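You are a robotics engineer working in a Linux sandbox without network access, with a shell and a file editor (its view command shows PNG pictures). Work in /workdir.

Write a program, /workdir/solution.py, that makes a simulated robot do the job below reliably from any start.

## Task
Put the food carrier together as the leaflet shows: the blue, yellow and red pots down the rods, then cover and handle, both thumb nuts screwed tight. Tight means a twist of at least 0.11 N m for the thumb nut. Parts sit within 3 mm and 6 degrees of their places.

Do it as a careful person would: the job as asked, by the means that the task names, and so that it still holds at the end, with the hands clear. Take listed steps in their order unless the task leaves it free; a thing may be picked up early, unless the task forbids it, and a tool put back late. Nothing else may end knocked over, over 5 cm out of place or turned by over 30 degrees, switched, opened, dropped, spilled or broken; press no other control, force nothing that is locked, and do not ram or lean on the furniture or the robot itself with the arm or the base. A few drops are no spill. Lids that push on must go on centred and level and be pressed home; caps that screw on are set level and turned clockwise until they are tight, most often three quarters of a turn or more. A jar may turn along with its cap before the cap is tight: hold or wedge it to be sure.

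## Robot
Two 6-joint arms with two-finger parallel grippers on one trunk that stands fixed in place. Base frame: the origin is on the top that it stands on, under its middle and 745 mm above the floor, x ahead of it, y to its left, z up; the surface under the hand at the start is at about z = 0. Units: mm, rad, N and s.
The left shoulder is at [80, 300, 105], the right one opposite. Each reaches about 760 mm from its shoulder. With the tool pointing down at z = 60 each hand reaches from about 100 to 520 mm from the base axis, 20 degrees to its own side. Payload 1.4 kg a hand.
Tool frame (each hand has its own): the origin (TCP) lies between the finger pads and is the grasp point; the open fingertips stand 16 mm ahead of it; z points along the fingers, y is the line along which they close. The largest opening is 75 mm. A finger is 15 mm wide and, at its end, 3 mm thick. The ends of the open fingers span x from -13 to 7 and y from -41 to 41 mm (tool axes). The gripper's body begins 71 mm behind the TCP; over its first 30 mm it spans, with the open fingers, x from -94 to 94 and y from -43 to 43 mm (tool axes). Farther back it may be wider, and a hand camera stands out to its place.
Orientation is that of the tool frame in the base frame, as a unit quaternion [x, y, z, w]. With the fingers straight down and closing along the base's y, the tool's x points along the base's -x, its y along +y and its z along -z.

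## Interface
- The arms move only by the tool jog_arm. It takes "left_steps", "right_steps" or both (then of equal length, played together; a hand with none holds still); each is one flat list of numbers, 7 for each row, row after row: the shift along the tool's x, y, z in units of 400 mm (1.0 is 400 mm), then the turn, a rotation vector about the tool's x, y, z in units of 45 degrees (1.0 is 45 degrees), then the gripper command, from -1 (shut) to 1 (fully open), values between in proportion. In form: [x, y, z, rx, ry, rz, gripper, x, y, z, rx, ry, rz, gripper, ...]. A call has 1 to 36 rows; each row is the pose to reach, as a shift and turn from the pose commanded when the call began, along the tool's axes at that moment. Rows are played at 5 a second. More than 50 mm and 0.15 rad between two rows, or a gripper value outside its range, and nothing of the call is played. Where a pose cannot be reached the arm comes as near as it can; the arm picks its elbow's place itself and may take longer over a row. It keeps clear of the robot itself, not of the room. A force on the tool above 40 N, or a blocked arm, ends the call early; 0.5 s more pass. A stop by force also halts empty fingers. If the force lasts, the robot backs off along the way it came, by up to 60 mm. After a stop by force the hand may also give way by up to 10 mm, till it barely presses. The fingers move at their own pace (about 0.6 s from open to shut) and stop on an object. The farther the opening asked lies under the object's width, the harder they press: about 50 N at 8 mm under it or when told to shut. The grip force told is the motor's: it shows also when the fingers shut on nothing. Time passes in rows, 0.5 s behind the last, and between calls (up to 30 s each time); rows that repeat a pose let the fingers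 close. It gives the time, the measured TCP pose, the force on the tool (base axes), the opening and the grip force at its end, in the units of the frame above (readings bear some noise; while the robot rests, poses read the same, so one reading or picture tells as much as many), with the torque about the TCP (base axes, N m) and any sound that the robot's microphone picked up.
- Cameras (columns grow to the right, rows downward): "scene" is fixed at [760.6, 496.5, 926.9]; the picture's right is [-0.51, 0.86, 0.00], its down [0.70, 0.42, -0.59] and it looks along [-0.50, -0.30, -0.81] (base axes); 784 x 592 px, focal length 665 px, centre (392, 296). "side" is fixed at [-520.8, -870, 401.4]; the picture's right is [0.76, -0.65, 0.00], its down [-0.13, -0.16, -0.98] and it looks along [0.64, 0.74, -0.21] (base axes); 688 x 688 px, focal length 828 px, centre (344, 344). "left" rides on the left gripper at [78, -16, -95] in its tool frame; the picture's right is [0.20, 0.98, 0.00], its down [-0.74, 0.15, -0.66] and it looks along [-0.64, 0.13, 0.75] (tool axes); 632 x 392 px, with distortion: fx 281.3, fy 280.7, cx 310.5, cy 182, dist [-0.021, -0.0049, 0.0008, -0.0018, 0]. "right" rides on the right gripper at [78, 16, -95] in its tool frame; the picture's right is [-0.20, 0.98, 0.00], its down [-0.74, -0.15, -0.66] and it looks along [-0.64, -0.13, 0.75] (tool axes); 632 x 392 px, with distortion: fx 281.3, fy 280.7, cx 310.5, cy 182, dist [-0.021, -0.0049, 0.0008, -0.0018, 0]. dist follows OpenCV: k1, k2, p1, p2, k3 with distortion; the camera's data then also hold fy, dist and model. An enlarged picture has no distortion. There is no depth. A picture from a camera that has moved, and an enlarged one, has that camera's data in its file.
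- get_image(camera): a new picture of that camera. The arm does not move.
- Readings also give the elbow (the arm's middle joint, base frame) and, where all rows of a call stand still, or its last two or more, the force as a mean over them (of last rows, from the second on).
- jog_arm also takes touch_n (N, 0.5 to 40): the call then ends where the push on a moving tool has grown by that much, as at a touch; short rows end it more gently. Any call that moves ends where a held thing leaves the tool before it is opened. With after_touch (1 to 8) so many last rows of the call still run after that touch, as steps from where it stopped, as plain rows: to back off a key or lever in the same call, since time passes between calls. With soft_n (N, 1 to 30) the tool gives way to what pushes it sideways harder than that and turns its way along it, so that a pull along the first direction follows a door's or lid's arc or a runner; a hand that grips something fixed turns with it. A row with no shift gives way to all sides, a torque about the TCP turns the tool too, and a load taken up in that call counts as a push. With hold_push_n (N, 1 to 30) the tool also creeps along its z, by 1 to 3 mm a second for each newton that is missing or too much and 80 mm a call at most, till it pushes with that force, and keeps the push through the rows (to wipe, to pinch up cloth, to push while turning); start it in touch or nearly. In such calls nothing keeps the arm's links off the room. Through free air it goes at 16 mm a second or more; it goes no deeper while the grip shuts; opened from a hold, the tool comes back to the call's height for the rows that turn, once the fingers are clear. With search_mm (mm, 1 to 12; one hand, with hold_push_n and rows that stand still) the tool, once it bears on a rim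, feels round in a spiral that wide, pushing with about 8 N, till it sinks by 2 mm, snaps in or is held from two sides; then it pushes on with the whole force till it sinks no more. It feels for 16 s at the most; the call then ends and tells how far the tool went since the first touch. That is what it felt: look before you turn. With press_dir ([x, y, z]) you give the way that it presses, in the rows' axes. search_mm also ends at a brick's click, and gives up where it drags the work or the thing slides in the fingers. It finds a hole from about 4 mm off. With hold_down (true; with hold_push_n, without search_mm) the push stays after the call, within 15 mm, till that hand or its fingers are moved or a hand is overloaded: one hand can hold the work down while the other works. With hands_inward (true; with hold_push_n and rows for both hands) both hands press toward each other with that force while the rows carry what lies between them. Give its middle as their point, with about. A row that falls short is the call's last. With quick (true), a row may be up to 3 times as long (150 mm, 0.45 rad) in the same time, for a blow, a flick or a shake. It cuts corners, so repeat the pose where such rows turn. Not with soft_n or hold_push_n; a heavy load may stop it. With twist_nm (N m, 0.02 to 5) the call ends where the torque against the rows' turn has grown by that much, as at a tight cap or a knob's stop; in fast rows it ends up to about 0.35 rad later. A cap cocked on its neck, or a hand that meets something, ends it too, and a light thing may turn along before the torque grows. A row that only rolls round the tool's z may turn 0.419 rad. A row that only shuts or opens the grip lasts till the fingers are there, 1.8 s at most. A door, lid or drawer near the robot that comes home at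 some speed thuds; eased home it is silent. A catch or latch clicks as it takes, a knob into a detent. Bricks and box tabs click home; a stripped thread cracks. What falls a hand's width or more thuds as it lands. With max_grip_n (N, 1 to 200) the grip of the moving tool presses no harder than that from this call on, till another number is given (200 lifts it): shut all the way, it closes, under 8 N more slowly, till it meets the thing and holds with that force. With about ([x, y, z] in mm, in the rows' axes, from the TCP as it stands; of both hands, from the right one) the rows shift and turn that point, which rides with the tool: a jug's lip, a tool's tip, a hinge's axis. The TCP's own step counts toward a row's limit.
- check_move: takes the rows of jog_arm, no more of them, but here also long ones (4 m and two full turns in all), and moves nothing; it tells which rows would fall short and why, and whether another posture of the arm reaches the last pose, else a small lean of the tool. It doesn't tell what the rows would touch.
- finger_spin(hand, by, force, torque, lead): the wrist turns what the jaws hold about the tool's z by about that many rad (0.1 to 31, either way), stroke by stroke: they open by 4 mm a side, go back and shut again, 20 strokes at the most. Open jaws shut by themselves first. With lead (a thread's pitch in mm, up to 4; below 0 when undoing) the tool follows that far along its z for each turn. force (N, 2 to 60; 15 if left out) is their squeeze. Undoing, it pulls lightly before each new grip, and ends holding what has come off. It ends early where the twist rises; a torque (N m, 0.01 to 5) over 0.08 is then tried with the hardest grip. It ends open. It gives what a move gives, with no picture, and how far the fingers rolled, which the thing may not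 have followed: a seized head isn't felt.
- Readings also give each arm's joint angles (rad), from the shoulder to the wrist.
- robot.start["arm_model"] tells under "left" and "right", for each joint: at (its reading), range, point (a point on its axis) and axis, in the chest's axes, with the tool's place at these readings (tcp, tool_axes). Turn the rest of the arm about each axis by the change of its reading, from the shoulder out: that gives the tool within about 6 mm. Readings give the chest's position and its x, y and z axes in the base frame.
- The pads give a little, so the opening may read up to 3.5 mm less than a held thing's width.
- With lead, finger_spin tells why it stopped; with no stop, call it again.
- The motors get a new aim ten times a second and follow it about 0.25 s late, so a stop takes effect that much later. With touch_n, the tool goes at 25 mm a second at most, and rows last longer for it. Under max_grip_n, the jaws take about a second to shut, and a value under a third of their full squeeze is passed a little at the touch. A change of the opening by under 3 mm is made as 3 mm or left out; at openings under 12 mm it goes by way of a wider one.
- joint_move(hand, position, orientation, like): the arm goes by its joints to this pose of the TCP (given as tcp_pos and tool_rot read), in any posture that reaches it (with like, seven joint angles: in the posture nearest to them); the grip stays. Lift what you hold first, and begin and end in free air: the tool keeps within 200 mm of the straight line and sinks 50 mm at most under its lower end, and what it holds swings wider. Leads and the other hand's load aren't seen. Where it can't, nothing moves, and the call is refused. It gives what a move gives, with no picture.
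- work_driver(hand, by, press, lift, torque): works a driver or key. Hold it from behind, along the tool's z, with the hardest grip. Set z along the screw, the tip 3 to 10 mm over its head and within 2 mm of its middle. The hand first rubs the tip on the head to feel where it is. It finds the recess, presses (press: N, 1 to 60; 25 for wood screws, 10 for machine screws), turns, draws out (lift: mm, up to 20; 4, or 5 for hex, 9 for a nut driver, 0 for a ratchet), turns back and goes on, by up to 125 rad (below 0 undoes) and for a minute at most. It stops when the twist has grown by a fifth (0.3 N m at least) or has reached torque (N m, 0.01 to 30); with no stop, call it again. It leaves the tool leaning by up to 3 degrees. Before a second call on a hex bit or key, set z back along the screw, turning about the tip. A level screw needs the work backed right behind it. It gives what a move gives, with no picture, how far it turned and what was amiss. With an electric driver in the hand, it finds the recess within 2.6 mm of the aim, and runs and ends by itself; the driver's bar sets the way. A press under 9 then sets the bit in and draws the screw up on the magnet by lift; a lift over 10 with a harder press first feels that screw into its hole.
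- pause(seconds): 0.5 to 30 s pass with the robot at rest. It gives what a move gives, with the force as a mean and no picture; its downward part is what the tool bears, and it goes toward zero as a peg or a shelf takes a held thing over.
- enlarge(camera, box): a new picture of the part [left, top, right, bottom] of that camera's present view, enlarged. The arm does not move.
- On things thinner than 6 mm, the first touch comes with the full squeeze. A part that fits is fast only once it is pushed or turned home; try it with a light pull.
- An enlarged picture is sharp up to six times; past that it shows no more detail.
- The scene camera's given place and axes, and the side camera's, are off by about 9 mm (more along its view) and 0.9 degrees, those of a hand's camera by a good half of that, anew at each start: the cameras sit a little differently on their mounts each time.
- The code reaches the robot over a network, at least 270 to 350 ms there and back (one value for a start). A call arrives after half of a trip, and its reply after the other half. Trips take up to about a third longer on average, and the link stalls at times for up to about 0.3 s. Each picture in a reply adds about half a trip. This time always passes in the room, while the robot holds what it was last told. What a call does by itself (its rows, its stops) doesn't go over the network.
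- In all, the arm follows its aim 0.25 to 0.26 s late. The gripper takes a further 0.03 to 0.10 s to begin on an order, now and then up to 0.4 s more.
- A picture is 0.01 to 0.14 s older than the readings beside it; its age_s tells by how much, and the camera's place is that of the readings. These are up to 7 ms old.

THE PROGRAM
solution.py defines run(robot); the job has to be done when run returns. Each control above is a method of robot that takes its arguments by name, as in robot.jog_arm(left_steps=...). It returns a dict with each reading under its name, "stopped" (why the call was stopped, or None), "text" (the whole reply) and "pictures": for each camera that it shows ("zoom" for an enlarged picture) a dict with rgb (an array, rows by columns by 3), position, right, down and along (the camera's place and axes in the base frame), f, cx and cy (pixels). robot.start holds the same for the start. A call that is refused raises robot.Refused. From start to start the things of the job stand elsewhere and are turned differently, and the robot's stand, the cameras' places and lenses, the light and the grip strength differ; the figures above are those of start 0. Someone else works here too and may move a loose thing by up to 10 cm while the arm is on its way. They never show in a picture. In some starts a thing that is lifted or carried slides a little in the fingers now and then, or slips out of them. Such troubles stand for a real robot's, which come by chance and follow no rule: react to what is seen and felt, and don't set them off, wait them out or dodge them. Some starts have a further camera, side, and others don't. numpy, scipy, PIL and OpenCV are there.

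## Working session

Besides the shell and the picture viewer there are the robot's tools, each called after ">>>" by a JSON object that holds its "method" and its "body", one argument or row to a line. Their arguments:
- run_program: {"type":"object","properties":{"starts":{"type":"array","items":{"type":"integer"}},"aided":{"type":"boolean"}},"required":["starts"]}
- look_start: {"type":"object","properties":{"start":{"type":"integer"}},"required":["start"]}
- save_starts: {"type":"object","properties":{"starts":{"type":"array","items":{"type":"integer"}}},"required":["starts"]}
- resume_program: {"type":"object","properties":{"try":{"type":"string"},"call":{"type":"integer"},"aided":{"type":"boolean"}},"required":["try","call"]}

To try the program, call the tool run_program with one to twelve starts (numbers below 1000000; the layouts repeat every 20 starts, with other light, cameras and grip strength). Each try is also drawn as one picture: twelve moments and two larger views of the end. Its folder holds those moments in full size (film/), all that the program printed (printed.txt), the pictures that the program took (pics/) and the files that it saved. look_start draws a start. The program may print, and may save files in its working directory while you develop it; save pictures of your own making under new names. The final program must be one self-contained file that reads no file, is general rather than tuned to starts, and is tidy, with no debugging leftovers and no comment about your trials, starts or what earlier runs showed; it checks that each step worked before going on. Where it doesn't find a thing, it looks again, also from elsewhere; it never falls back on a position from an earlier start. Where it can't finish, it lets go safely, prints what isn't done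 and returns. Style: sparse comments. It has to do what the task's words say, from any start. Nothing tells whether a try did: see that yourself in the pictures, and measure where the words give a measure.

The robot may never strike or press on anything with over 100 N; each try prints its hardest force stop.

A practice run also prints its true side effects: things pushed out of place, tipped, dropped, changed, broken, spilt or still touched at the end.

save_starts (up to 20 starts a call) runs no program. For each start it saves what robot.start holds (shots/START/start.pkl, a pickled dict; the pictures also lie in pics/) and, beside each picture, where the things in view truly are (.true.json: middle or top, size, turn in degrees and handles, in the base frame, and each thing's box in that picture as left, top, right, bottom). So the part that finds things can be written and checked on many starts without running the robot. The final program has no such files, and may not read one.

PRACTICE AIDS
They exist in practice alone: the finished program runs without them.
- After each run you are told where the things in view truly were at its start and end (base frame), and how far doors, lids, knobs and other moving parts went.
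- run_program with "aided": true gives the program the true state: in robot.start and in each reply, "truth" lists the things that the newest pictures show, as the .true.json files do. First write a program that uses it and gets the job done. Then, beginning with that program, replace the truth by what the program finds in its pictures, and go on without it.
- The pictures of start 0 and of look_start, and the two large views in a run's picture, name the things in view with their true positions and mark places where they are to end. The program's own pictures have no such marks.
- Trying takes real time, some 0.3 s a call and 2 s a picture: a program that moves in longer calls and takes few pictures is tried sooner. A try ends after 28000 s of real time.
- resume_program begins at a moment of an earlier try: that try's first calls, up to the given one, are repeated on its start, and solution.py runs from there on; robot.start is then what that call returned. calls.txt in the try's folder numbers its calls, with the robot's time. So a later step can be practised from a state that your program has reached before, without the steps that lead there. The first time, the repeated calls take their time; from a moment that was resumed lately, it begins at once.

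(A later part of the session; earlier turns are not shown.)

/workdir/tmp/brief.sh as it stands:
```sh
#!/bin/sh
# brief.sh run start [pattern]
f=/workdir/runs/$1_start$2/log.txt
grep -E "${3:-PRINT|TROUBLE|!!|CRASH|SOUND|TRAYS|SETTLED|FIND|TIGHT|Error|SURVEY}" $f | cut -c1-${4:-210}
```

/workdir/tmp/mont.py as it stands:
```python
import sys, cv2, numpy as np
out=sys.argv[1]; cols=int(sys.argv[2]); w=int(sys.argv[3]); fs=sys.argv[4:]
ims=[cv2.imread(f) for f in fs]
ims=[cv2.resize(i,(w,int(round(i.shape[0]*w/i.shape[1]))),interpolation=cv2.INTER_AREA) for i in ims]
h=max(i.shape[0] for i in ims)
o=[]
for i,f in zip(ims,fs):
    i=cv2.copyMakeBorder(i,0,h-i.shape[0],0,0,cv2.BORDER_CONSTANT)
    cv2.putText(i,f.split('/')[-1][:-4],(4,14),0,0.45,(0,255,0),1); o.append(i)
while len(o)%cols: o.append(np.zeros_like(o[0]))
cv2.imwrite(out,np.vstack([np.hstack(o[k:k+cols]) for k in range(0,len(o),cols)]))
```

```bash
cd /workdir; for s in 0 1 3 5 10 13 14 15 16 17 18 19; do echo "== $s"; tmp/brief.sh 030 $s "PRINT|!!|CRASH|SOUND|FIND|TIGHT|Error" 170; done
```

```text
== 0
   50 c29 !! stopped in row 7 (left hand): the held thing left the tool; the commanded pose is now the measured one | gap 0.0 F [-0.3, -1.2, -1.2] (323.9 -82.4 77.8 yaw -
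   50 c29 PRINT blue pot: the left arm was stopped in row 7 (left hand): the held thing left the tool; the commanded pose is now the measured one
  246 c145 !! stopped in row 5 (left hand): the held thing left the tool; the commanded pose is now the measured one | gap 0.0 F [-1.0, -0.3, 0.1] (359.8 487.9 169.5 yaw 
  246 c145 PRINT red pot: the left arm was stopped in row 5 (left hand): the held thing left the tool; the commanded pose is now the measured one
  438 c263 !! stopped in row 8 (left hand): the held thing left the tool; the commanded pose is now the measured one | gap 0.0 F [1.2, -0.9, 0.2] (443.4 472.4 81.4 yaw -9
  438 c263 PRINT handle: the left arm was stopped in row 8 (left hand): the held thing left the tool; the commanded pose is now the measured one
 1537 c763 TIGHT second thumb nut went 10.71 twist 0.222 frame (384.3 64.3 0.1 yaw 109.5 tilt 0.1)
 1765 c872 TIGHT first thumb nut went 6.57 twist 0.212 frame (376.6 67.0 0.1 yaw 87.5 tilt 0.1)
 1801 c890 TIGHT second thumb nut went 0.06 twist 0.334 frame (377.0 65.4 0.1 yaw 83.5 tilt 0.1)
 1834 c907 TIGHT first thumb nut went 0.08 twist 0.247 frame (374.2 65.3 0.1 yaw 79.5 tilt 0.1)
 1841 c909 PRINT The food carrier is put together and both thumb nuts are tight.
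== 1
 1415 c698 TIGHT second thumb nut went 10.78 twist 0.207 frame (391.4 152.7 -0.0 yaw 83.1 tilt 0.0)
 1676 c817 TIGHT first thumb nut went 8.37 twist 0.296 frame (386.4 153.3 -0.1 yaw 75.3 tilt 0.0)
 1707 c832 TIGHT second thumb nut went 0.00 twist 0.321 frame (385.5 152.6 -0.1 yaw 70.5 tilt 0.0)
 1741 c849 TIGHT first thumb nut went 0.10 twist 0.248 frame (368.2 157.0 -0.1 yaw 52.7 tilt 0.0)
 1749 c851 PRINT The food carrier is put together and both thumb nuts are tight.
== 3
  534 c258 PRINT cover: cannot find the cover
  573 c277 PRINT cover: it is no longer where it was
  586 c286 PRINT cover: it is no longer where it was
  599 c295 PRINT cover: it is no longer where it was
  611 c304 PRINT cover: it is no longer where it was
  624 c313 PRINT cover: it is no longer where it was
  637 c322 PRINT cover: it is no longer where it was
  651 c331 PRINT cover: it is no longer where it was
  663 c340 PRINT cover: it is no longer where it was
  666 c341 PRINT Not done: the cover is not in its place. Not on the rods: cover, handle, first thumb nut, second thumb nut. The nuts may not be tight.
== 5
 1669 c837 TIGHT second thumb nut went 8.45 twist 0.194 frame (388.7 117.7 0.1 yaw 1.2 tilt 0.1)
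 1948 c983 TIGHT first thumb nut went 6.99 twist 0.286 frame (388.3 121.7 0.1 yaw -3.0 tilt 0.2)
 1972 c996 TIGHT second thumb nut went 0.00 twist 0.265 frame (389.4 121.5 0.1 yaw -6.3 tilt 0.2)
 2004 c1013 TIGHT first thumb nut went 0.10 twist 0.234 frame (385.7 129.3 0.1 yaw -13.7 tilt 0.2)
 2011 c1015 PRINT The food carrier is put together and both thumb nuts are tight.
== 10
 1602 c865 TIGHT second thumb nut went 9.03 twist 0.278 frame (393.4 78.9 0.4 yaw 155.6 tilt 0.1)
 1912 c1002 TIGHT first thumb nut went 10.16 twist 0.431 frame (391.4 80.9 0.4 yaw 147.6 tilt 0.1)
 1949 c1025 TIGHT second thumb nut went 0.24 twist 0.294 frame (392.7 89.7 0.4 yaw 138.9 tilt 0.1)
 1977 c1039 TIGHT first thumb nut went 0.00 twist 0.396 frame (390.7 88.2 0.4 yaw 135.3 tilt 0.1)
 1982 c1041 PRINT The food carrier is put together and both thumb nuts are tight.
== 13
 1526 c681 TIGHT second thumb nut went 7.95 twist 0.412 frame (363.8 144.9 0.1 yaw 90.0 tilt 0.1)
 1808 c800 TIGHT first thumb nut went 9.19 twist 0.208 frame (362.4 148.9 0.1 yaw 84.1 tilt 0.1)
 1841 c815 TIGHT second thumb nut went 0.00 twist 0.294 frame (362.5 150.9 0.1 yaw 80.8 tilt 0.1)
 1874 c832 TIGHT first thumb nut went 0.09 twist 0.218 frame (360.5 150.7 0.1 yaw 77.7 tilt 0.1)
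 1880 c834 PRINT The food carrier is put together and both thumb nuts are tight.
== 14
 1446 c665 TIGHT second thumb nut went 7.82 twist 0.249 frame (383.2 143.0 -0.1 yaw 74.6 tilt 0.1)
 1649 c758 TIGHT first thumb nut went 5.49 twist 0.267 frame (379.8 144.8 -0.1 yaw 69.8 tilt 0.1)
 1689 c776 TIGHT second thumb nut went 0.10 twist 0.267 frame (378.6 144.7 -0.1 yaw 63.5 tilt 0.1)
 1738 c802 TIGHT first thumb nut went 0.51 twist 0.344 frame (374.0 146.6 -0.1 yaw 56.4 tilt 0.1)
 1744 c804 PRINT The food carrier is put together and both thumb nuts are tight.
== 15
  175 c139 PRINT blue pot: it has not come to rest in its place
  178 c141 FIND CARRIER
  190 c145 CRASH Traceback (most recent call last):
KeyError: <<run_path>.Shape object at 0x7fb1fbcb1950>
== 16
  300 c168 !! stopped in row 7 (right hand): the held thing left the tool; the commanded pose is now the measured one | gap 0.0 F [-1.2, 1.4, -2.5] (313.2 -283.8 64.5 yaw
  300 c168 PRINT cover: the right arm was stopped in row 7 (right hand): the held thing left the tool; the commanded pose is now the measured one
 1440 c669 TIGHT second thumb nut went 7.52 twist 0.286 frame (382.0 159.0 -0.2 yaw 101.1 tilt 0.0)
 1620 c749 TIGHT first thumb nut went 5.63 twist 0.383 frame (373.5 152.9 -0.2 yaw 86.6 tilt 0.0)
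 1658 c767 TIGHT second thumb nut went 0.08 twist 0.303 frame (373.0 152.4 -0.2 yaw 80.9 tilt 0.0)
 1686 c781 TIGHT first thumb nut went 0.00 twist 0.281 frame (369.1 152.5 -0.1 yaw 75.5 tilt 0.0)
 1692 c783 PRINT The food carrier is put together and both thumb nuts are tight.
== 17
 1590 c748 TIGHT second thumb nut went 10.81 twist 0.219 frame (374.1 171.2 0.1 yaw 57.4 tilt 0.1)
 1897 c905 TIGHT first thumb nut went 8.48 twist 0.197 frame (372.7 175.0 0.1 yaw 45.0 tilt 0.1)
 1931 c922 TIGHT second thumb nut went 0.08 twist 0.276 frame (372.2 169.0 0.1 yaw 38.2 tilt 0.1)
 1968 c940 TIGHT first thumb nut went 0.08 twist 0.274 frame (364.4 172.4 0.1 yaw 30.6 tilt 0.1)
 1975 c942 PRINT The food carrier is put together and both thumb nuts are tight.
== 18
 1461 c775 TIGHT second thumb nut went 7.02 twist 0.207 frame (386.9 130.4 0.1 yaw 82.8 tilt 0.1)
 1707 c888 TIGHT first thumb nut went 7.82 twist 0.170 frame (366.9 116.4 0.1 yaw 73.1 tilt 0.1)
 1740 c903 TIGHT second thumb nut went 0.00 twist 0.477 frame (365.8 113.3 0.1 yaw 70.0 tilt 0.1)
 1768 c917 TIGHT first thumb nut went 0.00 twist 0.320 frame (363.1 112.9 0.1 yaw 65.1 tilt 0.1)
 1774 c919 PRINT The food carrier is put together and both thumb nuts are tight.
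== 19
 1534 c733 TIGHT second thumb nut went 10.24 twist 0.197 frame (378.4 149.2 0.0 yaw 50.5 tilt 0.1)
 1719 c826 TIGHT first thumb nut went 5.73 twist 0.215 frame (371.6 153.1 0.0 yaw 40.3 tilt 0.1)
 1750 c840 TIGHT second thumb nut went 0.00 twist 0.180 frame (372.5 149.0 0.0 yaw 35.8 tilt 0.1)
 1778 c854 TIGHT first thumb nut went 0.00 twist 0.245 frame (369.2 151.3 0.0 yaw 32.7 tilt 0.1)
 1784 c856 PRINT The food carrier is put together and both thumb nuts are tight.
```

```bash
cd /workdir && grep -n "" runs/030_start15/log.txt | sed -n '/SURVEY/,$p' | cut -c1-200 | tail -n 150 | head -n 140
```

```text
102:  102 c73 misfit 1.87 [3.62 3.25]
103:  106 c75   see blue pot left #63 q 0.78 s 0.4 sh 0.80 lug 0.72/47 d [-0.1  0.   0.1] 0.1 (381.2 65.4 123.8 yaw -71.5 tilt 0.5)
104:  106 c76   see blue pot scene #64 q 0.81 s 1.1 sh 0.51 lug 0.76/32 d [ 1.2  1.9 -1.9] 0.2 (381.3 65.6 123.9 yaw -71.5 tilt 0.6)
105:  106 c76   see frame scene #65 q 0.81 s 0.8 sh 0.32 d [-1.1 -1.5  1.9] 0.1 (379.8 66.4 -0.0 yaw 108.5 tilt 0.1)
106:  106 c77   see blue pot right #66 q 0.77 s 0.7 sh 0.94 lug 0.72/57 d [ 0.5  0.2 -0.3] 0.1 (381.3 65.6 123.9 yaw -71.5 tilt 0.5)
107:  106 c77   see frame right #67 q 0.77 s 1.0 sh 0.39 d [ 0.1 -0.1 -0. ] 0.2 (379.8 66.3 -0.0 yaw 108.5 tilt 0.1)
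108:  106 c77 misfit 1.56 [-1.36 -2.2 ]
109:  110 c79   see blue pot left #68 q 0.78 s 0.3 sh 0.80 lug 0.72/47 d [ 0.  -0.1 -0. ] 0.1 (380.8 66.0 139.5 yaw -71.5 tilt 0.1)
110:  110 c80   see blue pot scene #69 q 0.80 s 0.7 sh 0.51 lug 0.74/32 d [ 1.   1.2 -1.3] 0.1 (380.9 66.0 139.6 yaw -71.5 tilt 0.2)
111:  110 c80   see frame scene #70 q 0.82 s 1.0 sh 0.40 d [-1.3 -1.8  2.4] 0.1 (379.8 66.3 -0.0 yaw 108.5 tilt 0.1)
112:  110 c81   see blue pot right #71 q 0.75 s 1.3 sh 0.92 lug 0.68/53 d [ 0.4 -0.2  0.1] 0.1 (380.8 65.8 139.8 yaw -71.5 tilt 0.2)
113:  110 c81   see frame right #72 q 0.76 s 3.7 sh 0.49 d [ 0.9  0.  -1. ] 0.6 (379.5 66.2 -0.0 yaw 108.4 tilt 0.1)
114:  110 c81 misfit 1.38 [14.21 14.2 ]
115:  114 c83   see blue pot left #73 q 0.78 s 0.2 sh 0.80 lug 0.71/47 d [ 0. -0. -0.] 0.0 (379.8 65.5 133.7 yaw -71.6 tilt 0.1)
116:  114 c84   see blue pot scene #74 q 0.81 s 2.0 sh 0.50 lug 0.76/32 d [ 1.2  2.  -2.9] 0.0 (379.5 65.4 133.3 yaw -71.6 tilt 0.1)
117:  114 c84   see frame scene #75 q 0.80 s 1.0 sh 0.38 d [-1.6 -2.2  2.9] 0.1 (379.5 66.3 -0.0 yaw 108.4 tilt 0.1)
118:  114 c85   see blue pot right #76 q 0.76 s 1.8 sh 0.94 lug 0.69/57 d [ 0.8  0.  -0.6] 0.1 (379.5 65.4 133.2 yaw -71.6 tilt 0.1)
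119:  114 c85   see frame right #77 q 0.74 s 1.2 sh 0.49 d [ 0.3 -0.  -0.2] 0.2 (379.5 66.3 -0.0 yaw 108.4 tilt 0.1)
120:  114 c85 misfit 0.85 [7.65 7.41]
121:  118 c87   see blue pot left #78 q 0.78 s 0.2 sh 0.80 lug 0.73/47 d [ 0. -0. -0.] 0.0 (380.6 65.4 130.4 yaw -71.5 tilt 0.4)
122:  118 c88   see blue pot scene #79 q 0.82 s 0.9 sh 0.50 lug 0.77/32 d [ 1.3  1.9 -2.1] 0.2 (380.7 65.4 130.4 yaw -71.5 tilt 0.5)
123:  118 c88   see frame scene #80 q 0.80 s 1.5 sh 0.37 d [-1.3 -1.7  2.2] 0.2 (379.4 66.2 -0.0 yaw 108.4 tilt 0.1)
124:  118 c89   see blue pot right #81 q 0.76 s 1.3 sh 0.94 lug 0.70/57 d [ 0.9  0.3 -0.6] 0.1 (380.7 65.4 130.3 yaw -71.5 tilt 0.4)
125:  118 c89   see frame right #82 q 0.75 s 1.4 sh 0.49 d [ 0.3 -0.  -0.2] 0.2 (379.4 66.2 -0.0 yaw 108.4 tilt 0.1)
126:  118 c89 misfit 1.47 [4.96 4.22]
127:  121 c91   see blue pot left #83 q 0.78 s 0.2 sh 0.80 lug 0.72/47 d [ 0. -0. -0.] 0.0 (379.0 66.0 129.9 yaw -71.6 tilt 0.1)
128:  121 c92   see blue pot scene #84 q 0.82 s 1.5 sh 0.50 lug 0.78/32 d [ 0.8  1.1 -0.9] 0.2 (379.2 66.1 130.1 yaw -71.6 tilt 0.2)
129:  121 c92   see frame scene #85 q 0.81 s 1.1 sh 0.35 d [-1.7 -2.2  2.9] 0.1 (379.4 66.2 -0.0 yaw 108.4 tilt 0.1)
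130:  121 c93   see blue pot right #86 q 0.77 s 1.5 sh 0.94 lug 0.69/57 d [ 0.7  0.  -0.1] 0.1 (379.1 66.0 130.2 yaw -71.6 tilt 0.2)
131:  121 c93   see frame right #87 q 0.73 s 1.0 sh 0.49 d [-0.1 -0.1  0.2] 0.2 (379.4 66.2 -0.0 yaw 108.4 tilt 0.1)
132:  121 c93 misfit 0.20 [4.58 4.46]
133:  125 c95   see blue pot left #88 q 0.78 s 0.2 sh 0.80 lug 0.73/47 d [ 0. -0. -0.] 0.1 (381.4 64.7 125.1 yaw -71.7 tilt 0.5)
134:  125 c96   see blue pot scene #89 q 0.82 s 1.4 sh 0.51 lug 0.77/32 d [ 1.3  2.2 -2.6] 0.1 (381.3 64.8 125.0 yaw -71.7 tilt 0.6)
135:  125 c96   see frame scene #90 q 0.80 s 0.9 sh 0.33 d [-1.2 -1.5  2.1] 0.1 (379.5 66.3 -0.0 yaw 108.5 tilt 0.1)
136:  125 c97   see blue pot right #91 q 0.78 s 1.7 sh 0.94 lug 0.74/57 d [ 0.5 -0.2 -0.2] 0.2 (381.2 64.6 125.1 yaw -71.7 tilt 0.5)
137:  125 c97   see frame right #92 q 0.74 s 1.5 sh 0.41 d [-0.1 -0.3  0.1] 0.2 (379.3 66.3 -0.0 yaw 108.4 tilt 0.1)
138:  125 c97 misfit 2.35 [-0.05 -1.1 ]
139:  129 c99   see blue pot left #93 q 0.78 s 0.3 sh 0.80 lug 0.71/47 d [0.  0.1 0. ] 0.0 (379.4 64.2 139.1 yaw -71.7 tilt 0.1)
140:  129 c100   see blue pot scene #94 q 0.81 s 1.5 sh 0.50 lug 0.76/32 d [ 1.4  2.3 -2.1] 0.1 (379.3 64.4 139.3 yaw -71.7 tilt 0.2)
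141:  129 c100   see frame scene #95 q 0.82 s 1.6 sh 0.40 d [-1.8 -2.5  3.4] 0.2 (379.4 66.5 -0.0 yaw 108.5 tilt 0.1)
142:  129 c101   see blue pot right #96 q 0.76 s 1.0 sh 0.92 lug 0.69/53 d [ 0.7  0.2 -0.4] 0.1 (379.4 64.5 139.2 yaw -71.7 tilt 0.1)
143:  129 c101   see frame right #97 q 0.78 s 3.3 sh 0.49 d [ 0.9 -0.  -0.9] 0.5 (379.2 66.4 -0.0 yaw 108.4 tilt 0.1)
144:  129 c101 misfit 1.79 [13.67 13.58]
145:  133 c103   see blue pot left #98 q 0.78 s 0.2 sh 0.80 lug 0.71/47 d [0. 0. 0.] 0.0 (380.3 63.4 136.5 yaw -71.4 tilt 0.4)
146:  133 c104   see blue pot scene #99 q 0.81 s 0.6 sh 0.50 lug 0.75/32 d [ 1.3  1.8 -2. ] 0.1 (380.3 63.4 136.5 yaw -71.4 tilt 0.4)
147:  133 c104   see frame scene #100 q 0.81 s 1.6 sh 0.39 d [-2.1 -2.8  3.9] 0.1 (379.3 66.5 -0.0 yaw 108.4 tilt 0.1)
148:  133 c105   see blue pot right #101 q 0.76 s 1.5 sh 0.94 lug 0.71/55 d [ 0.9  0.1 -0.5] 0.1 (380.3 63.4 136.4 yaw -71.3 tilt 0.4)
149:  133 c105   see frame right #102 q 0.76 s 1.2 sh 0.49 d [ 0.2 -0.   0. ] 0.1 (379.3 66.5 -0.0 yaw 108.4 tilt 0.1)
150:  133 c105 misfit 3.07 [11.13 10.26]
151:  136 c107   see blue pot left #103 q 0.78 s 0.2 sh 0.80 lug 0.72/47 d [0. 0. 0.] 0.0 (380.8 63.7 132.0 yaw -71.6 tilt 0.4)
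152:  136 c108   see blue pot scene #104 q 0.82 s 0.7 sh 0.51 lug 0.77/32 d [ 1.1  1.5 -1.6] 0.1 (380.8 63.7 132.0 yaw -71.6 tilt 0.4)
153:  136 c108   see frame scene #105 q 0.81 s 1.2 sh 0.37 d [-1.7 -2.2  2.9] 0.1 (379.2 66.5 -0.0 yaw 108.4 tilt 0.1)
154:  136 c109   see blue pot right #106 q 0.75 s 1.3 sh 0.94 lug 0.68/57 d [ 0.9  0.1 -0.4] 0.1 (380.8 63.7 132.0 yaw -71.6 tilt 0.4)
155:  136 c109   see frame right #107 q 0.76 s 1.0 sh 0.49 d [ 0.1 -0.   0.1] 0.1 (379.2 66.5 -0.0 yaw 108.4 tilt 0.1)
156:  136 c109 misfit 3.14 [6.65 5.98]
157:  140 c111   see blue pot left #108 q 0.78 s 0.2 sh 0.80 lug 0.72/47 d [0.  0.1 0. ] 0.0 (379.6 64.3 129.1 yaw -71.5 tilt 0.1)
158:  140 c112   see blue pot scene #109 q 0.82 s 1.3 sh 0.51 lug 0.77/32 d [ 1.6  2.5 -3. ] 0.1 (379.5 64.3 129.1 yaw -71.5 tilt 0.1)
159:  140 c112   see frame scene #110 q 0.80 s 1.2 sh 0.34 d [-1.7 -2.3  3. ] 0.1 (379.2 66.6 -0.0 yaw 108.4 tilt 0.1)
160:  140 c113   see blue pot right #111 q 0.76 s 1.6 sh 0.94 lug 0.68/57 d [ 0.8  0.1 -0.5] 0.1 (379.5 64.3 128.9 yaw -71.5 tilt 0.1)
161:  140 c113   see frame right #112 q 0.75 s 1.3 sh 0.49 d [ 0.1 -0.1  0. ] 0.1 (379.2 66.6 -0.0 yaw 108.5 tilt 0.1)
162:  140 c113 misfit 2.26 [3.21 3.31]
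163:  144 c115   see blue pot left #113 q 0.78 s 0.2 sh 0.80 lug 0.73/47 d [0.  0.1 0.1] 0.1 (379.8 64.3 123.0 yaw -71.6 tilt 0.2)
164:  144 c116   see blue pot scene #114 q 0.82 s 1.3 sh 0.51 lug 0.78/32 d [ 1.2  2.2 -2.1] 0.2 (379.7 64.5 123.1 yaw -71.6 tilt 0.2)
165:  144 c116   see frame scene #115 q 0.80 s 0.8 sh 0.31 d [-0.9 -1.3  1.8] 0.1 (379.3 66.7 -0.0 yaw 108.4 tilt 0.1)
166:  144 c117   see blue pot right #116 q 0.77 s 1.2 sh 0.94 lug 0.72/57 d [ 0.6 -0.1 -0.2] 0.1 (379.6 64.3 123.2 yaw -71.6 tilt 0.2)
167:  144 c117   see frame right #117 q 0.75 s 1.4 sh 0.38 d [ 0.1 -0.3  0. ] 0.1 (379.3 66.6 -0.0 yaw 108.4 tilt 0.1)
168:  144 c117 misfit 2.12 [-2.32 -2.68]
169:  149 c119   see blue pot left #118 q 0.78 s 0.2 sh 0.80 lug 0.73/47 d [ 0. -0. -0.] 0.0 (380.3 66.4 138.7 yaw -71.6 tilt 0.2)
170:  149 c120   see blue pot scene #119 q 0.81 s 0.8 sh 0.51 lug 0.77/32 d [ 1.3  1.5 -1.7] 0.1 (380.4 66.4 138.7 yaw -71.6 tilt 0.2)
171:  149 c120   see frame scene #120 q 0.82 s 1.6 sh 0.40 d [-1.6 -2.1  3. ] 0.2 (379.4 66.7 -0.0 yaw 108.4 tilt 0.1)
172:  149 c121   see blue pot right #121 q 0.75 s 1.7 sh 0.92 lug 0.70/54 d [ 0.6 -0.2 -0. ] 0.1 (380.3 66.1 138.9 yaw -71.6 tilt 0.2)
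173:  149 c121   see frame right #122 q 0.76 s 3.5 sh 0.49 d [ 0.9  0.  -1. ] 0.5 (379.1 66.7 -0.0 yaw 108.4 tilt 0.1)
174:  149 c121 misfit 1.48 [13.13 13.43]
175:  152 c123   see blue pot left #123 q 0.79 s 0.2 sh 0.80 lug 0.72/47 d [ 0.  0. -0.] 0.0 (381.6 65.7 134.3 yaw -71.7 tilt 0.0)
176:  152 c124   see blue pot scene #124 q 0.81 s 2.1 sh 0.50 lug 0.76/32 d [ 1.7  3.  -3.6] 0.1 (381.2 65.7 134.1 yaw -71.7 tilt 0.1)
177:  152 c124   see frame scene #125 q 0.81 s 1.6 sh 0.40 d [-1.8 -2.3  3.1] 0.2 (379.1 66.7 -0.0 yaw 108.4 tilt 0.1)
178:  152 c125   see blue pot right #126 q 0.76 s 1.6 sh 0.95 lug 0.70/56 d [ 0.8  0.3 -0.7] 0.1 (381.3 65.8 133.9 yaw -71.7 tilt 0.1)
179:  152 c125   see frame right #127 q 0.77 s 2.4 sh 0.49 d [ 0.8  0.  -0.7] 0.4 (379.1 66.7 -0.0 yaw 108.4 tilt 0.1)
180:  152 c125 misfit 2.57 [8.16 8.32]
181:  156 c127   see blue pot left #128 q 0.78 s 0.2 sh 0.80 lug 0.72/47 d [ 0.  0. -0.] 0.0 (380.7 66.3 130.5 yaw -71.6 tilt 0.2)
182:  156 c128   see blue pot scene #129 q 0.82 s 1.1 sh 0.51 lug 0.77/32 d [ 0.9  0.9 -1.3] 0.1 (380.9 66.3 130.4 yaw -71.6 tilt 0.1)
183:  156 c128   see frame scene #130 q 0.81 s 1.4 sh 0.37 d [-1.6 -2.1  2.7] 0.2 (379.1 66.6 -0.0 yaw 108.4 tilt 0.1)
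184:  156 c129   see blue pot right #131 q 0.75 s 1.5 sh 0.94 lug 0.68/57 d [ 0.7 -0.1 -0.3] 0.1 (380.8 66.2 130.4 yaw -71.6 tilt 0.1)
185:  156 c129   see frame right #132 q 0.75 s 1.1 sh 0.49 d [ 0. -0.  0.] 0.2 (379.0 66.7 -0.0 yaw 108.4 tilt 0.1)
186:  156 c129 misfit 2.13 [4.67 4.86]
187:  160 c131   see blue pot left #133 q 0.79 s 0.1 sh 0.80 lug 0.73/47 d [ 0. -0. -0.] 0.0 (380.5 66.4 121.0 yaw -71.6 tilt 0.1)
188:  160 c132   see blue pot scene #134 q 0.82 s 0.9 sh 0.51 lug 0.76/32 d [ 1.1  1.8 -2.1] 0.1 (380.4 66.4 120.9 yaw -71.5 tilt 0.1)
189:  160 c132   see frame scene #135 q 0.81 s 1.0 sh 0.31 d [-1.3 -1.7  2.4] 0.1 (379.0 66.8 -0.0 yaw 108.4 tilt 0.1)
190:  160 c133   see blue pot right #136 q 0.76 s 1.0 sh 0.94 lug 0.71/57 d [ 0.7  0.1 -0.4] 0.2 (380.4 66.4 120.9 yaw -71.5 tilt 0.1)
191:  160 c133   see frame right #137 q 0.77 s 1.2 sh 0.36 d [ 0.2 -0.1  0. ] 0.1 (379.1 66.8 -0.0 yaw 108.4 tilt 0.1)
192:  160 c133 misfit 1.59 [-4.74 -4.84]
193:  169 c135 RELEASE blue pot (0.6 0.4 6.3 yaw 179.9 tilt 0.1)
194:  169 c135   LOOSEN blue pot
195:  175 c137   see frame left #138 q 0.77 s 1.1 sh 0.22 d [ 0.1  0.8 -0.8] 0.4 (379.2 67.3 -0.0 yaw 108.7 tilt 0.1)
196:  175 c138   see blue pot scene #139 q 0.79 s 0.5 sh 0.73 lug 0.76/37 d [-0.4 -1.1  0.5] 0.5 (379.4 67.0 5.5 yaw -71.7 tilt 0.1)
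197:  175 c138   see frame scene #140 q 0.70 s 2.4 sh 0.44 d [ 1.6  0.7 -0.2] 1.2 (380.9 67.8 -0.0 yaw 107.4 tilt 0.1)
198:  175 c139   see blue pot right #141 q 0.80 s 2.4 sh 0.43 lug 0.74/27 d [-1.1 -1.8  2. ] 0.2 (378.9 66.4 6.3 yaw -71.8 tilt 0.1)
199:  175 c139   see frame right #142 q 0.77 s 2.4 sh 0.41 d [-0.5 -0.5  0.2] 0.3 (380.5 67.5 -0.1 yaw 107.6 tilt 0.1)
200:  175 c139 misfit 2.54 [-119.18 -119.44]
201:  175 c139 SETTLED blue pot False frame (380.5 67.5 -0.1 yaw 107.6 tilt 0.1) TRUE [383.0, 63.0, 28.0] yaw -72.0 tilt 0 err [-4.2  3.5 -0.2]
202:  175 c139 PRINT blue pot: it has not come to rest in its place
203:  175 c139 TROUBLE at mount
204:  178 c140 CHECKPOINT rec140
205:  178 c140 misfit 2.54 [-119.18 -119.44]
206:  178 c141   see blue pot scene #143 q 0.79 s 1.1 sh 0.73 lug 0.75/36 d [-1.7 -1.   0.5] 0.6 (379.7 67.7 4.9 yaw -71.7 tilt 0.1)
207:  178 c141   miss frame scene #144 q 0.64 s 5.4 share 0.68 all 0.64
208:  178 c141 FIND CARRIER
209:  190 c143 SURVEY ['frame']
210:  190 c144   matches frame [380.  67.] (150, 150) [('0.69', 0, (377, 65)), ('0.59', 0, (384, 73))] 0.3s
211:  190 c145   matches frame [379.  67.] (35, 35) [('0.71', 0, (378, 66)), ('0.71', 0, (379, 66)), ('0.61', 0, (380, 68))] 0.2s
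212:  190 c145   see frame scene #145 q 0.71 s 0.7 sh 1.00 d [-0.1  0.2  1.1] 1.5 (379.3 67.6 0.0 yaw 108.5 tilt 0.0)
213:  190 c145 CRASH Traceback (most recent call last):
214:  File "solution.py", line 2118, in run
215:    try: _run(Counting(robot))
216:         ~~~~^^^^^^^^^^^^^^^^^
217:  File "solution.py", line 2009, in run
218:    stack_up(cell)
219:    ~~~~~~~~^^^^^^
220:  File "solution.py", line 1990, in stack_up
221:    mount(cell, part)
222:    ~~~~~^^^^^^^^^^^^
223:  File "solution.py", line 2043, in g
224:    r = f(*a, **k); STATE["cpu"] = time.process_time() - t
225:  File "solution.py", line 1803, in mount
226:    if not part.known and part.T[2, 3] > part.seat - 10 and misfit(cell, part)[0] < 8 and settled(cell, [None], part):
227:                                                                                          ~~~~~~~^^^^^^^^^^^^^^^^^^^^
228:  File "solution.py", line 2043, in g
229:    r = f(*a, **k); STATE["cpu"] = time.process_time() - t
230:  File "solution.py", line 1766, in settled
231:    part.known = watch(cell, eyes, part)
232:                 ~~~~~^^^^^^^^^^^^^^^^^^
233:  File "solution.py", line 1711, in watch
234:    find_carrier(cell)
235:    ~~~~~~~~~~~~^^^^^^
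236:  File "solution.py", line 2043, in g
237:    r = f(*a, **k); STATE["cpu"] = time.process_time() - t
238:  File "solution.py", line 1440, in find_carrier
239:    survey(cell, [frame])
240:    ~~~~~~^^^^^^^^^^^^^^^
241:  File "solution.py", line 2044, in g
```

```bash
cd /workdir && grep -E "misfit|TAKE|held|STEP|watcher|miss|LOOSEN" runs/030_start15/log.txt | cut -c1-170 | head -40; rm -f tmp/a.png; python3 tmp/mont.py tmp/a.png 3 1800 runs/030_start15/o13[5679].jpg runs/030_start15/o14[024].jpg runs/030_start15/o138.jpg runs/030_start15/o141.jpg
```

```text
   33 c20 STEP blue pot (315.2 -179.7 4.9 yaw 0.0 tilt 0.0) [-1, 0] -1 left pitch 35 0.2s
   38 c23 STEP blue pot (314.5 -180.0 5.3 yaw 0.1 tilt 0.0) [-1, 0] -1 left pitch 35 0.1s
   38 c23 TAKE blue pot left (314.5 -180.0 5.3 yaw 0.1 tilt 0.0) TRUE [320.0, -183.0, 27.0] yaw 0.0 tilt 0 err [-5.5  3.  -0.2]
   58 c34 held 4.5 [ 0.5 -1.4 -0.1] [0.  0.1 0.7]
   72 c38 watcher (136.1 -14.2 242.1 yaw 104.3 tilt 92.3)
   72 c41 misfit 1.78 [49.28 48.59]
   78 c45 misfit 2.21 [12.65 12.73]
   82 c49 misfit 2.15 [6.45 6.39]
   86 c53 misfit 2.03 [2.59 2.41]
   89 c57 misfit 2.43 [1.85 2.34]
   92 c61 misfit 1.25 [3.36 3.22]
   95 c65 misfit 1.17 [3.43 3.29]
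   98 c69 misfit 1.47 [2.91 3.12]
  102 c73 misfit 1.87 [3.62 3.25]
  106 c77 misfit 1.56 [-1.36 -2.2 ]
  110 c81 misfit 1.38 [14.21 14.2 ]
  114 c85 misfit 0.85 [7.65 7.41]
  118 c89 misfit 1.47 [4.96 4.22]
  121 c93 misfit 0.20 [4.58 4.46]
  125 c97 misfit 2.35 [-0.05 -1.1 ]
  129 c101 misfit 1.79 [13.67 13.58]
  133 c105 misfit 3.07 [11.13 10.26]
  136 c109 misfit 3.14 [6.65 5.98]
  140 c113 misfit 2.26 [3.21 3.31]
  144 c117 misfit 2.12 [-2.32 -2.68]
  149 c121 misfit 1.48 [13.13 13.43]
  152 c125 misfit 2.57 [8.16 8.32]
  156 c129 misfit 2.13 [4.67 4.86]
  160 c133 misfit 1.59 [-4.74 -4.84]
  169 c135   LOOSEN blue pot
  175 c139 misfit 2.54 [-119.18 -119.44]
  178 c140 misfit 2.54 [-119.18 -119.44]
  178 c141   miss frame scene #144 q 0.64 s 5.4 share 0.68 all 0.64
    if not part.known and part.T[2, 3] > part.seat - 10 and misfit(cell, part)[0] < 8 and settled(cell, [None], part):
```

View /workdir/tmp/a.png

```text
read_image /workdir/tmp/a.png failed: ret.returncode=1, ret.stderr=b'convert: the picture is 5400x4077 pixels; each side may be at most 4096\n'
```

```bash
cd /workdir && rm -f tmp/a.png; python3 tmp/mont.py tmp/a.png 3 600 runs/030_start15/o13[5679].jpg runs/030_start15/o14[024].jpg runs/030_start15/o138.jpg runs/030_start15/o141.jpg
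```

```text
(no output)
```

View /workdir/tmp/a.png

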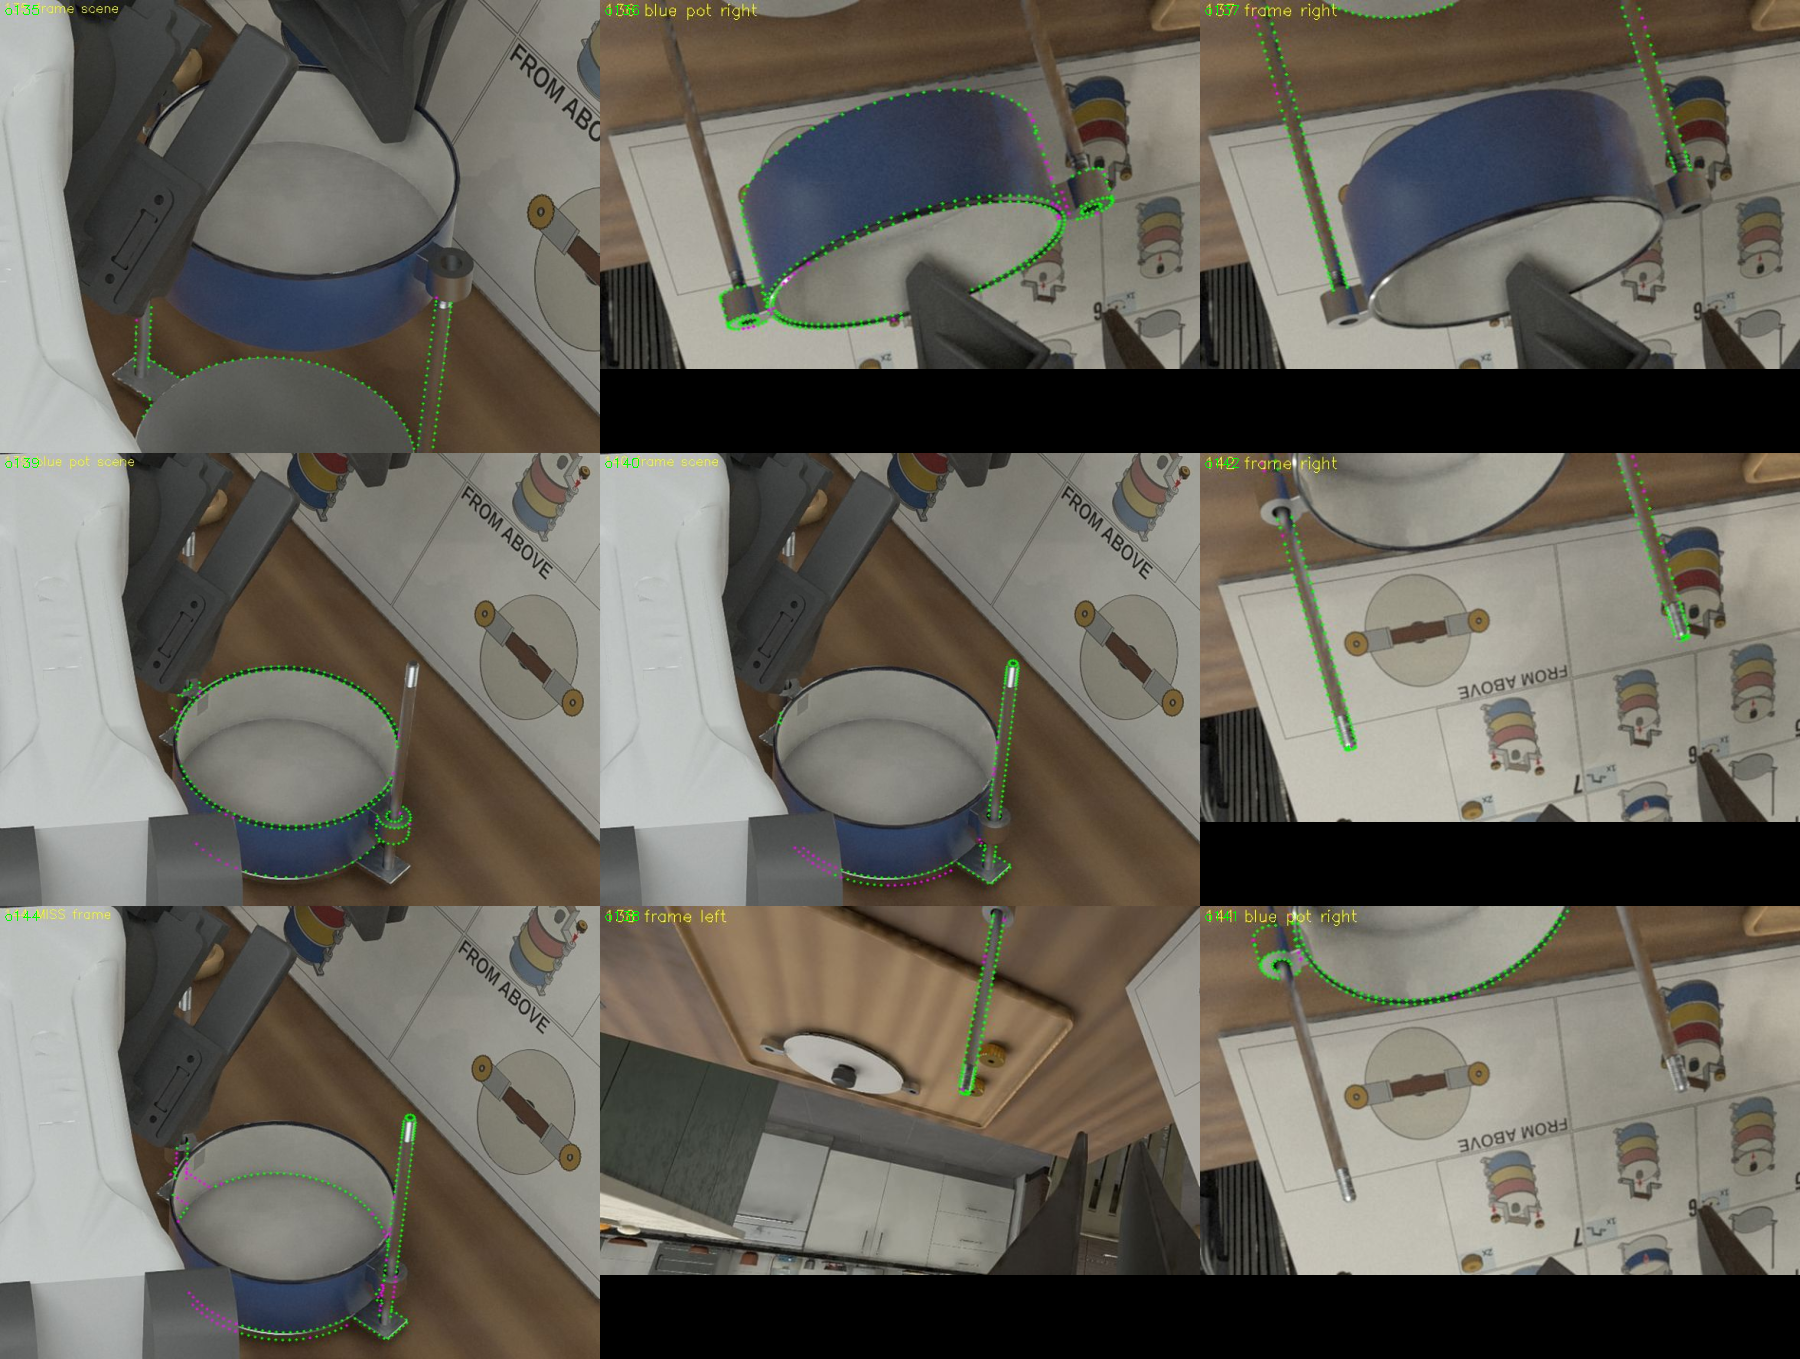

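```bash
cd /workdir && grep -n "" runs/030_start3/log.txt | sed -n '/CHECKPOINT red/,$p' | cut -c1-220 | grep -v "see fingers" | head -n 120
```

```text
223:  285 c160 CHECKPOINT red
224:  285 c160 STEP cover (322.9 -283.0 4.9 yaw -0.4 tilt 0.0) [-1, 0] 0 right pitch 10 0.3s
226:  297 c164   see cover right #148 q 0.83 s 3.9 sh 1.00 lug 0.78/66 d [ 2.1 -2.  -0.5] 1.1 (323.2 -282.5 4.8 yaw -0.0 tilt 0.0)
227:  297 c164 STEP cover (323.2 -282.5 4.8 yaw -0.0 tilt 0.0) [-1, 0] 0 right pitch 10 0.3s
228:  297 c164 TAKE cover right (323.2 -282.5 4.8 yaw -0.0 tilt 0.0) TRUE [320.0, -283.0, 20.0] yaw 0.0 tilt 0 err [ 3.2  0.6 -0.7]
229:  303 c166   see cover right #149 q 0.84 s 2.2 sh 0.73 lug 0.77/29 d [ 0.2  1.  -1. ] 0.4 (323.6 -282.1 4.7 yaw 0.1 tilt 0.0)
230:  306 c168   see cover right #150 q 0.83 s 2.5 sh 0.72 lug 0.77/28 d [ 0.1  0.7 -0.6] 0.3 (323.7 -281.8 4.6 yaw 0.1 tilt 0.0)
231:  309 c170   see cover right #151 q 0.83 s 1.5 sh 0.72 lug 0.77/28 d [ 0.2 -0.5 -0.3] 0.1 (323.7 -281.9 4.5 yaw 0.1 tilt 0.0)
232:  314 c173   see cover right #152 q 0.83 s 0.4 sh 0.62 lug 0.78/24 d [ 0.3  0.8 -0.1] 0.1 (324.4 -281.1 34.1 yaw 0.3 tilt 0.1)
233:  314 c173 held 22.8 [-0.1  0.1 -0.2] [ 0.3 -0.1  0.1]
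234:  314 c173 STEP cover (260.0 0.0 0.0 yaw 0.0 tilt 0.0) [-1] -1 left pitch 25 0.4s
235:  320 c175   see cover right #153 q 0.83 s 0.3 sh 0.62 lug 0.76/24 d [ 0.   0.  -0.1] 0.1 (258.6 0.3 50.0 yaw 0.0 tilt 0.1)
236:  326 c177 RELEASE cover (260.2 -0.1 9.2 yaw -0.1 tilt 0.4)
237:  326 c177   LOOSEN cover
238:  329 c178 STEP cover (260.0 0.0 0.0 yaw 0.0 tilt 0.0) [-1, 0] -1 left pitch 25 0.4s
240:  340 c182   miss cover left #155 q 0.55 s 6.2 share 0.93 all 0.55
241:  340 c183   matches cover [260.   0.] (120, 120) [('0.56', 0, (261, 0))] 0.3s
242:  340 c184   matches cover [262.  -3.] (35, 35) [('0.53', 0, (261, -1)), ('0.53', 0, (261, -1))] 0.2s
243:  340 c184 SURVEY ['cover']
244:  349 c186   matches cover [260.   0.] (150, 150) [] 0.8s
245:  354 c188   matches cover [360.   0.] (240, 750) [] 1.9s
246:  359 c190   matches cover [360.   0.] (240, 750) [] 1.8s
248:  368 c193   matches cover [260.   0.] (130, 130) [('0.57', 0, (263, 0))] 0.3s
249:  368 c194   matches cover [265.  -3.] (35, 35) [('0.58', 0, (263, -1)), ('0.58', 0, (263, -1))] 0.2s
251:  381 c198   matches cover [265.  -3.] (60, 60) [('0.63', 0, (261, 1))] 0.3s
252:  381 c199   matches cover [263.   2.] (35, 35) [('0.55', 0, (261, 1)), ('0.55', 0, (261, 1))] 0.2s
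254:  395 c203   matches cover [220   0] (130, 130) [] 0.3s
256:  402 c206   matches cover [400   0] (130, 130) [] 0.4s
258:  413 c210   matches cover [ 220 -160] (130, 130) [] 0.4s
260:  424 c214   matches cover [220 160] (130, 130) [] 0.4s
262:  437 c218   matches cover [ 400 -160] (130, 130) [] 0.3s
264:  448 c222   matches cover [400 160] (130, 130) [] 0.9s
266:  455 c225   matches cover [ 220 -320] (130, 130) [] 0.4s
268:  469 c229   matches cover [220 320] (130, 130) [] 0.3s
270:  476 c232   matches cover [ 400 -320] (130, 130) [] 0.3s
272:  485 c236   matches cover [400 320] (130, 130) [] 0.3s
274:  495 c240   matches cover [ 220 -480] (130, 130) [] 0.3s
276:  505 c244   matches cover [220 480] (130, 130) [] 0.3s
278:  515 c248   matches cover [ 400 -480] (130, 130) [] 0.3s
280:  523 c252   matches cover [400 480] (130, 130) [] 0.3s
282:  528 c255   matches cover [220 640] (130, 130) [] 0.3s
284:  534 c258   matches cover [400 640] (130, 130) [] 0.3s
285:  534 c258 PRINT cover: cannot find the cover
286:  534 c258 TROUBLE at survey < inspect < fetch < mount
287:  538 c259 CHECKPOINT rec259
288:  538 c259 SURVEY ['cover']
289:  542 c261   matches cover [260.   0.] (150, 150) [] 0.9s
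290:  546 c263   matches cover [360.   0.] (240, 750) [] 2.0s
291:  552 c265   matches cover [360.   0.] (240, 750) [] 2.0s
293:  561 c268   matches cover [260.   0.] (130, 130) [('0.52', 0, (261, 0))] 0.3s
294:  561 c269   matches cover [263.  -5.] (35, 35) [('0.77', 0, (262, -2))] 0.2s
295:  561 c269   see cover left #175 q 0.77 s 18.1 sh 0.98 lug 0.79/61 d [-0.6  2.3  6.2] 5.8 (260.5 4.5 0.0 yaw -0.5 tilt 0.8)
296:  561 c269 found cover (260.5 4.5 0.0 yaw -0.5 tilt 0.8) 0.00 TRUE [259.0, -3.0, 21.0] yaw 0.0 tilt 7 err [ 1.5  7.7 -6.5]
297:  561 c269 STEP cover (260.5 4.5 0.0 yaw -0.5 tilt 0.8) [-1, 0] -1 left pitch 25 0.4s
299:  566 c272   LOOSEN cover
300:  566 c272   miss cover left #177 q 0.81 s 13.3 share 1.00 all 0.81
301:  566 c273   matches cover [261.   4.] (120, 120) [('0.77', 0, (260, 2))] 0.3s
302:  566 c274   matches cover [261.  -0.] (35, 35) [('0.82', 0, (260, 1)), ('0.82', 0, (260, 1))] 0.2s
303:  566 c274   see cover left #178 q 0.82 s 12.9 sh 1.00 lug 0.81/62 d [-0.1 -0.4  2.9] 4.8 (258.4 14.6 -2.0 yaw -0.4 tilt 0.5)
304:  566 c275   miss cover scene #179 q 0.11 s 4.0 share 0.41 all 0.11
305:  566 c275 STEP cover (258.4 14.6 -2.0 yaw -0.4 tilt 0.5) [-1, 0] -1 left pitch 25 0.2s
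306:  566 c275 TAKE cover left (258.4 14.6 -2.0 yaw -0.4 tilt 0.5) TRUE [259.0, -3.0, 21.0] yaw 0.0 tilt 7 err [-0.6 17.7 -8.5]
307:  573 c277   LOOSEN cover
308:  573 c277   miss cover left #180 q 0.83 s 12.5 share 1.00 all 0.83
309:  573 c277 PRINT cover: it is no longer where it was
310:  573 c277 TROUBLE at take < fetch < mount
311:  575 c278 CHECKPOINT rec278
312:  575 c278 STEP cover (258.4 14.6 -2.0 yaw 179.6 tilt 0.5) [-1, 0] -1 left pitch 25 0.4s
314:  579 c281   LOOSEN cover
315:  579 c281   miss cover left #182 q 0.82 s 12.8 share 1.00 all 0.82
316:  579 c282   matches cover [258.  15.] (120, 120) [('0.80', 0, (259, 2))] 0.3s
317:  579 c283   matches cover [258.   1.] (35, 35) [('0.83', 0, (259, 2)), ('0.83', 0, (259, 2))] 0.2s
318:  579 c283   see cover left #183 q 0.83 s 11.6 sh 1.00 lug 0.81/63 d [ 1.3 -0.3  3.4] 4.6 (257.0 14.9 -1.1 yaw -0.3 tilt 0.4)
319:  579 c284   miss cover scene #184 q 0.09 s 1.2 share 0.41 all 0.09
320:  579 c284 STEP cover (257.0 14.9 -1.1 yaw -0.3 tilt 0.4) [-1, 0] -1 left pitch 25 0.2s
321:  579 c284 TAKE cover left (257.0 14.9 -1.1 yaw -0.3 tilt 0.4) TRUE [259.0, -3.0, 21.0] yaw 0.0 tilt 7 err [-1.9 18.  -7.6]
322:  586 c286   LOOSEN cover
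323:  586 c286   miss cover left #185 q 0.83 s 12.8 share 1.00 all 0.83
324:  586 c286 PRINT cover: it is no longer where it was
325:  586 c286 TROUBLE at take < fetch < mount
326:  588 c287 CHECKPOINT rec287
327:  588 c287 STEP cover (257.0 14.9 -1.1 yaw 179.7 tilt 0.4) [-1, 0] -1 left pitch 25 0.4s
329:  592 c290   LOOSEN cover
330:  592 c290   miss cover left #187 q 0.82 s 12.2 share 0.98 all 0.82
331:  592 c291   matches cover [257.  15.] (120, 120) [('0.79', 0, (263, 4))] 0.3s
332:  592 c292   matches cover [263.   2.] (35, 35) [('0.83', 0, (263, 3)), ('0.83', 0, (263, 3))] 0.2s
333:  592 c292   see cover left #188 q 0.83 s 11.3 sh 0.98 lug 0.81/62 d [ 0.2 -0.2  3.2] 4.4 (260.8 16.4 -2.2 yaw -0.2 tilt 0.4)
334:  592 c293   miss cover scene #189 q 0.12 s 3.3 share 0.41 all 0.12
335:  592 c293 STEP cover (260.8 16.4 -2.2 yaw -0.2 tilt 0.4) [-1, 0] -1 left pitch 25 0.2s
336:  592 c293 TAKE cover left (260.8 16.4 -2.2 yaw -0.2 tilt 0.4) TRUE [259.0, -3.0, 21.0] yaw 0.0 tilt 7 err [ 1.8 19.5 -8.7]
337:  599 c295   LOOSEN cover
338:  599 c295   miss cover left #190 q 0.83 s 12.5 share 1.00 all 0.83
339:  599 c295 PRINT cover: it is no longer where it was
340:  599 c295 TROUBLE at take < fetch < mount
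341:  601 c296 CHECKPOINT rec296
342:  601 c296 STEP cover (260.8 16.4 -2.2 yaw 179.8 tilt 0.4) [-1, 0] -1 left pitch 25 0.4s
344:  604 c299   miss cover left #192 q 0.39 s 3.8 share 0.98 all 0.39
345:  604 c300   matches cover [261.  16.] (120, 120) [('0.74', 0, (258, 4))] 0.3s
346:  604 c301   matches cover [258.   1.] (35, 35) [('0.82', 0, (258, 3)), ('0.82', 0, (258, 3))] 0.2s
347:  604 c301   see cover left #193 q 0.82 s 13.2 sh 0.98 lug 0.81/62 d [0.2 1.8 3.3] 4.1 (256.5 9.1 -0.1 yaw -0.3 tilt 0.6)
348:  604 c302   miss cover scene #194 q 0.36 s 8.7 share 0.29 all 0.41
349:  604 c302 STEP cover (256.5 9.1 -0.1 yaw -0.3 tilt 0.6) [-1, 0] -1 left pitch 25 0.3s
350:  604 c302 TAKE cover left (256.5 9.1 -0.1 yaw -0.3 tilt 0.6) TRUE [259.0, -3.0, 21.0] yaw 0.0 tilt 7 err [-2.4 12.3 -6.6]
351:  611 c304   LOOSEN cover
352:  611 c304   miss cover left #195 q 0.83 s 11.9 share 0.98 all 0.83
353:  611 c304 PRINT cover: it is no longer where it was
354:  611 c304 TROUBLE at take < fetch < mount
355:  614 c305 CHECKPOINT rec305
356:  614 c305 STEP cover (256.5 9.1 -0.1 yaw 179.7 tilt 0.6) [-1, 0] -1 left pitch 25 0.4s
358:  617 c308   LOOSEN cover
359:  617 c308   miss cover left #197 q 0.82 s 11.2 share 0.97 all 0.82
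360:  617 c309   matches cover [257.   9.] (120, 120) [('0.79', 0, (259, 4))] 0.3s
361:  617 c310   matches cover [259.   2.] (35, 35) [('0.83', 0, (259, 3)), ('0.83', 0, (259, 3))] 0.2s
362:  617 c310   see cover left #198 q 0.83 s 10.8 sh 0.97 lug 0.81/62 d [-0.   1.5  3.2] 4.2 (256.8 15.0 -1.1 yaw -0.1 tilt 0.4)
363:  617 c311   miss cover scene #199 q 0.13 s 3.8 share 0.41 all 0.13
364:  617 c311 STEP cover (256.8 15.0 -1.1 yaw -0.1 tilt 0.4) [-1, 0] -1 left pitch 25 0.2s
365:  617 c311 TAKE cover left (256.8 15.0 -1.1 yaw -0.1 tilt 0.4) TRUE [259.0, -3.0, 21.0] yaw 0.0 tilt 7 err [-2.2 18.1 -7.6]
366:  624 c313   LOOSEN cover
367:  624 c313   miss cover left #200 q 0.83 s 11.5 share 1.00 all 0.83
368:  624 c313 PRINT cover: it is no longer where it was
```

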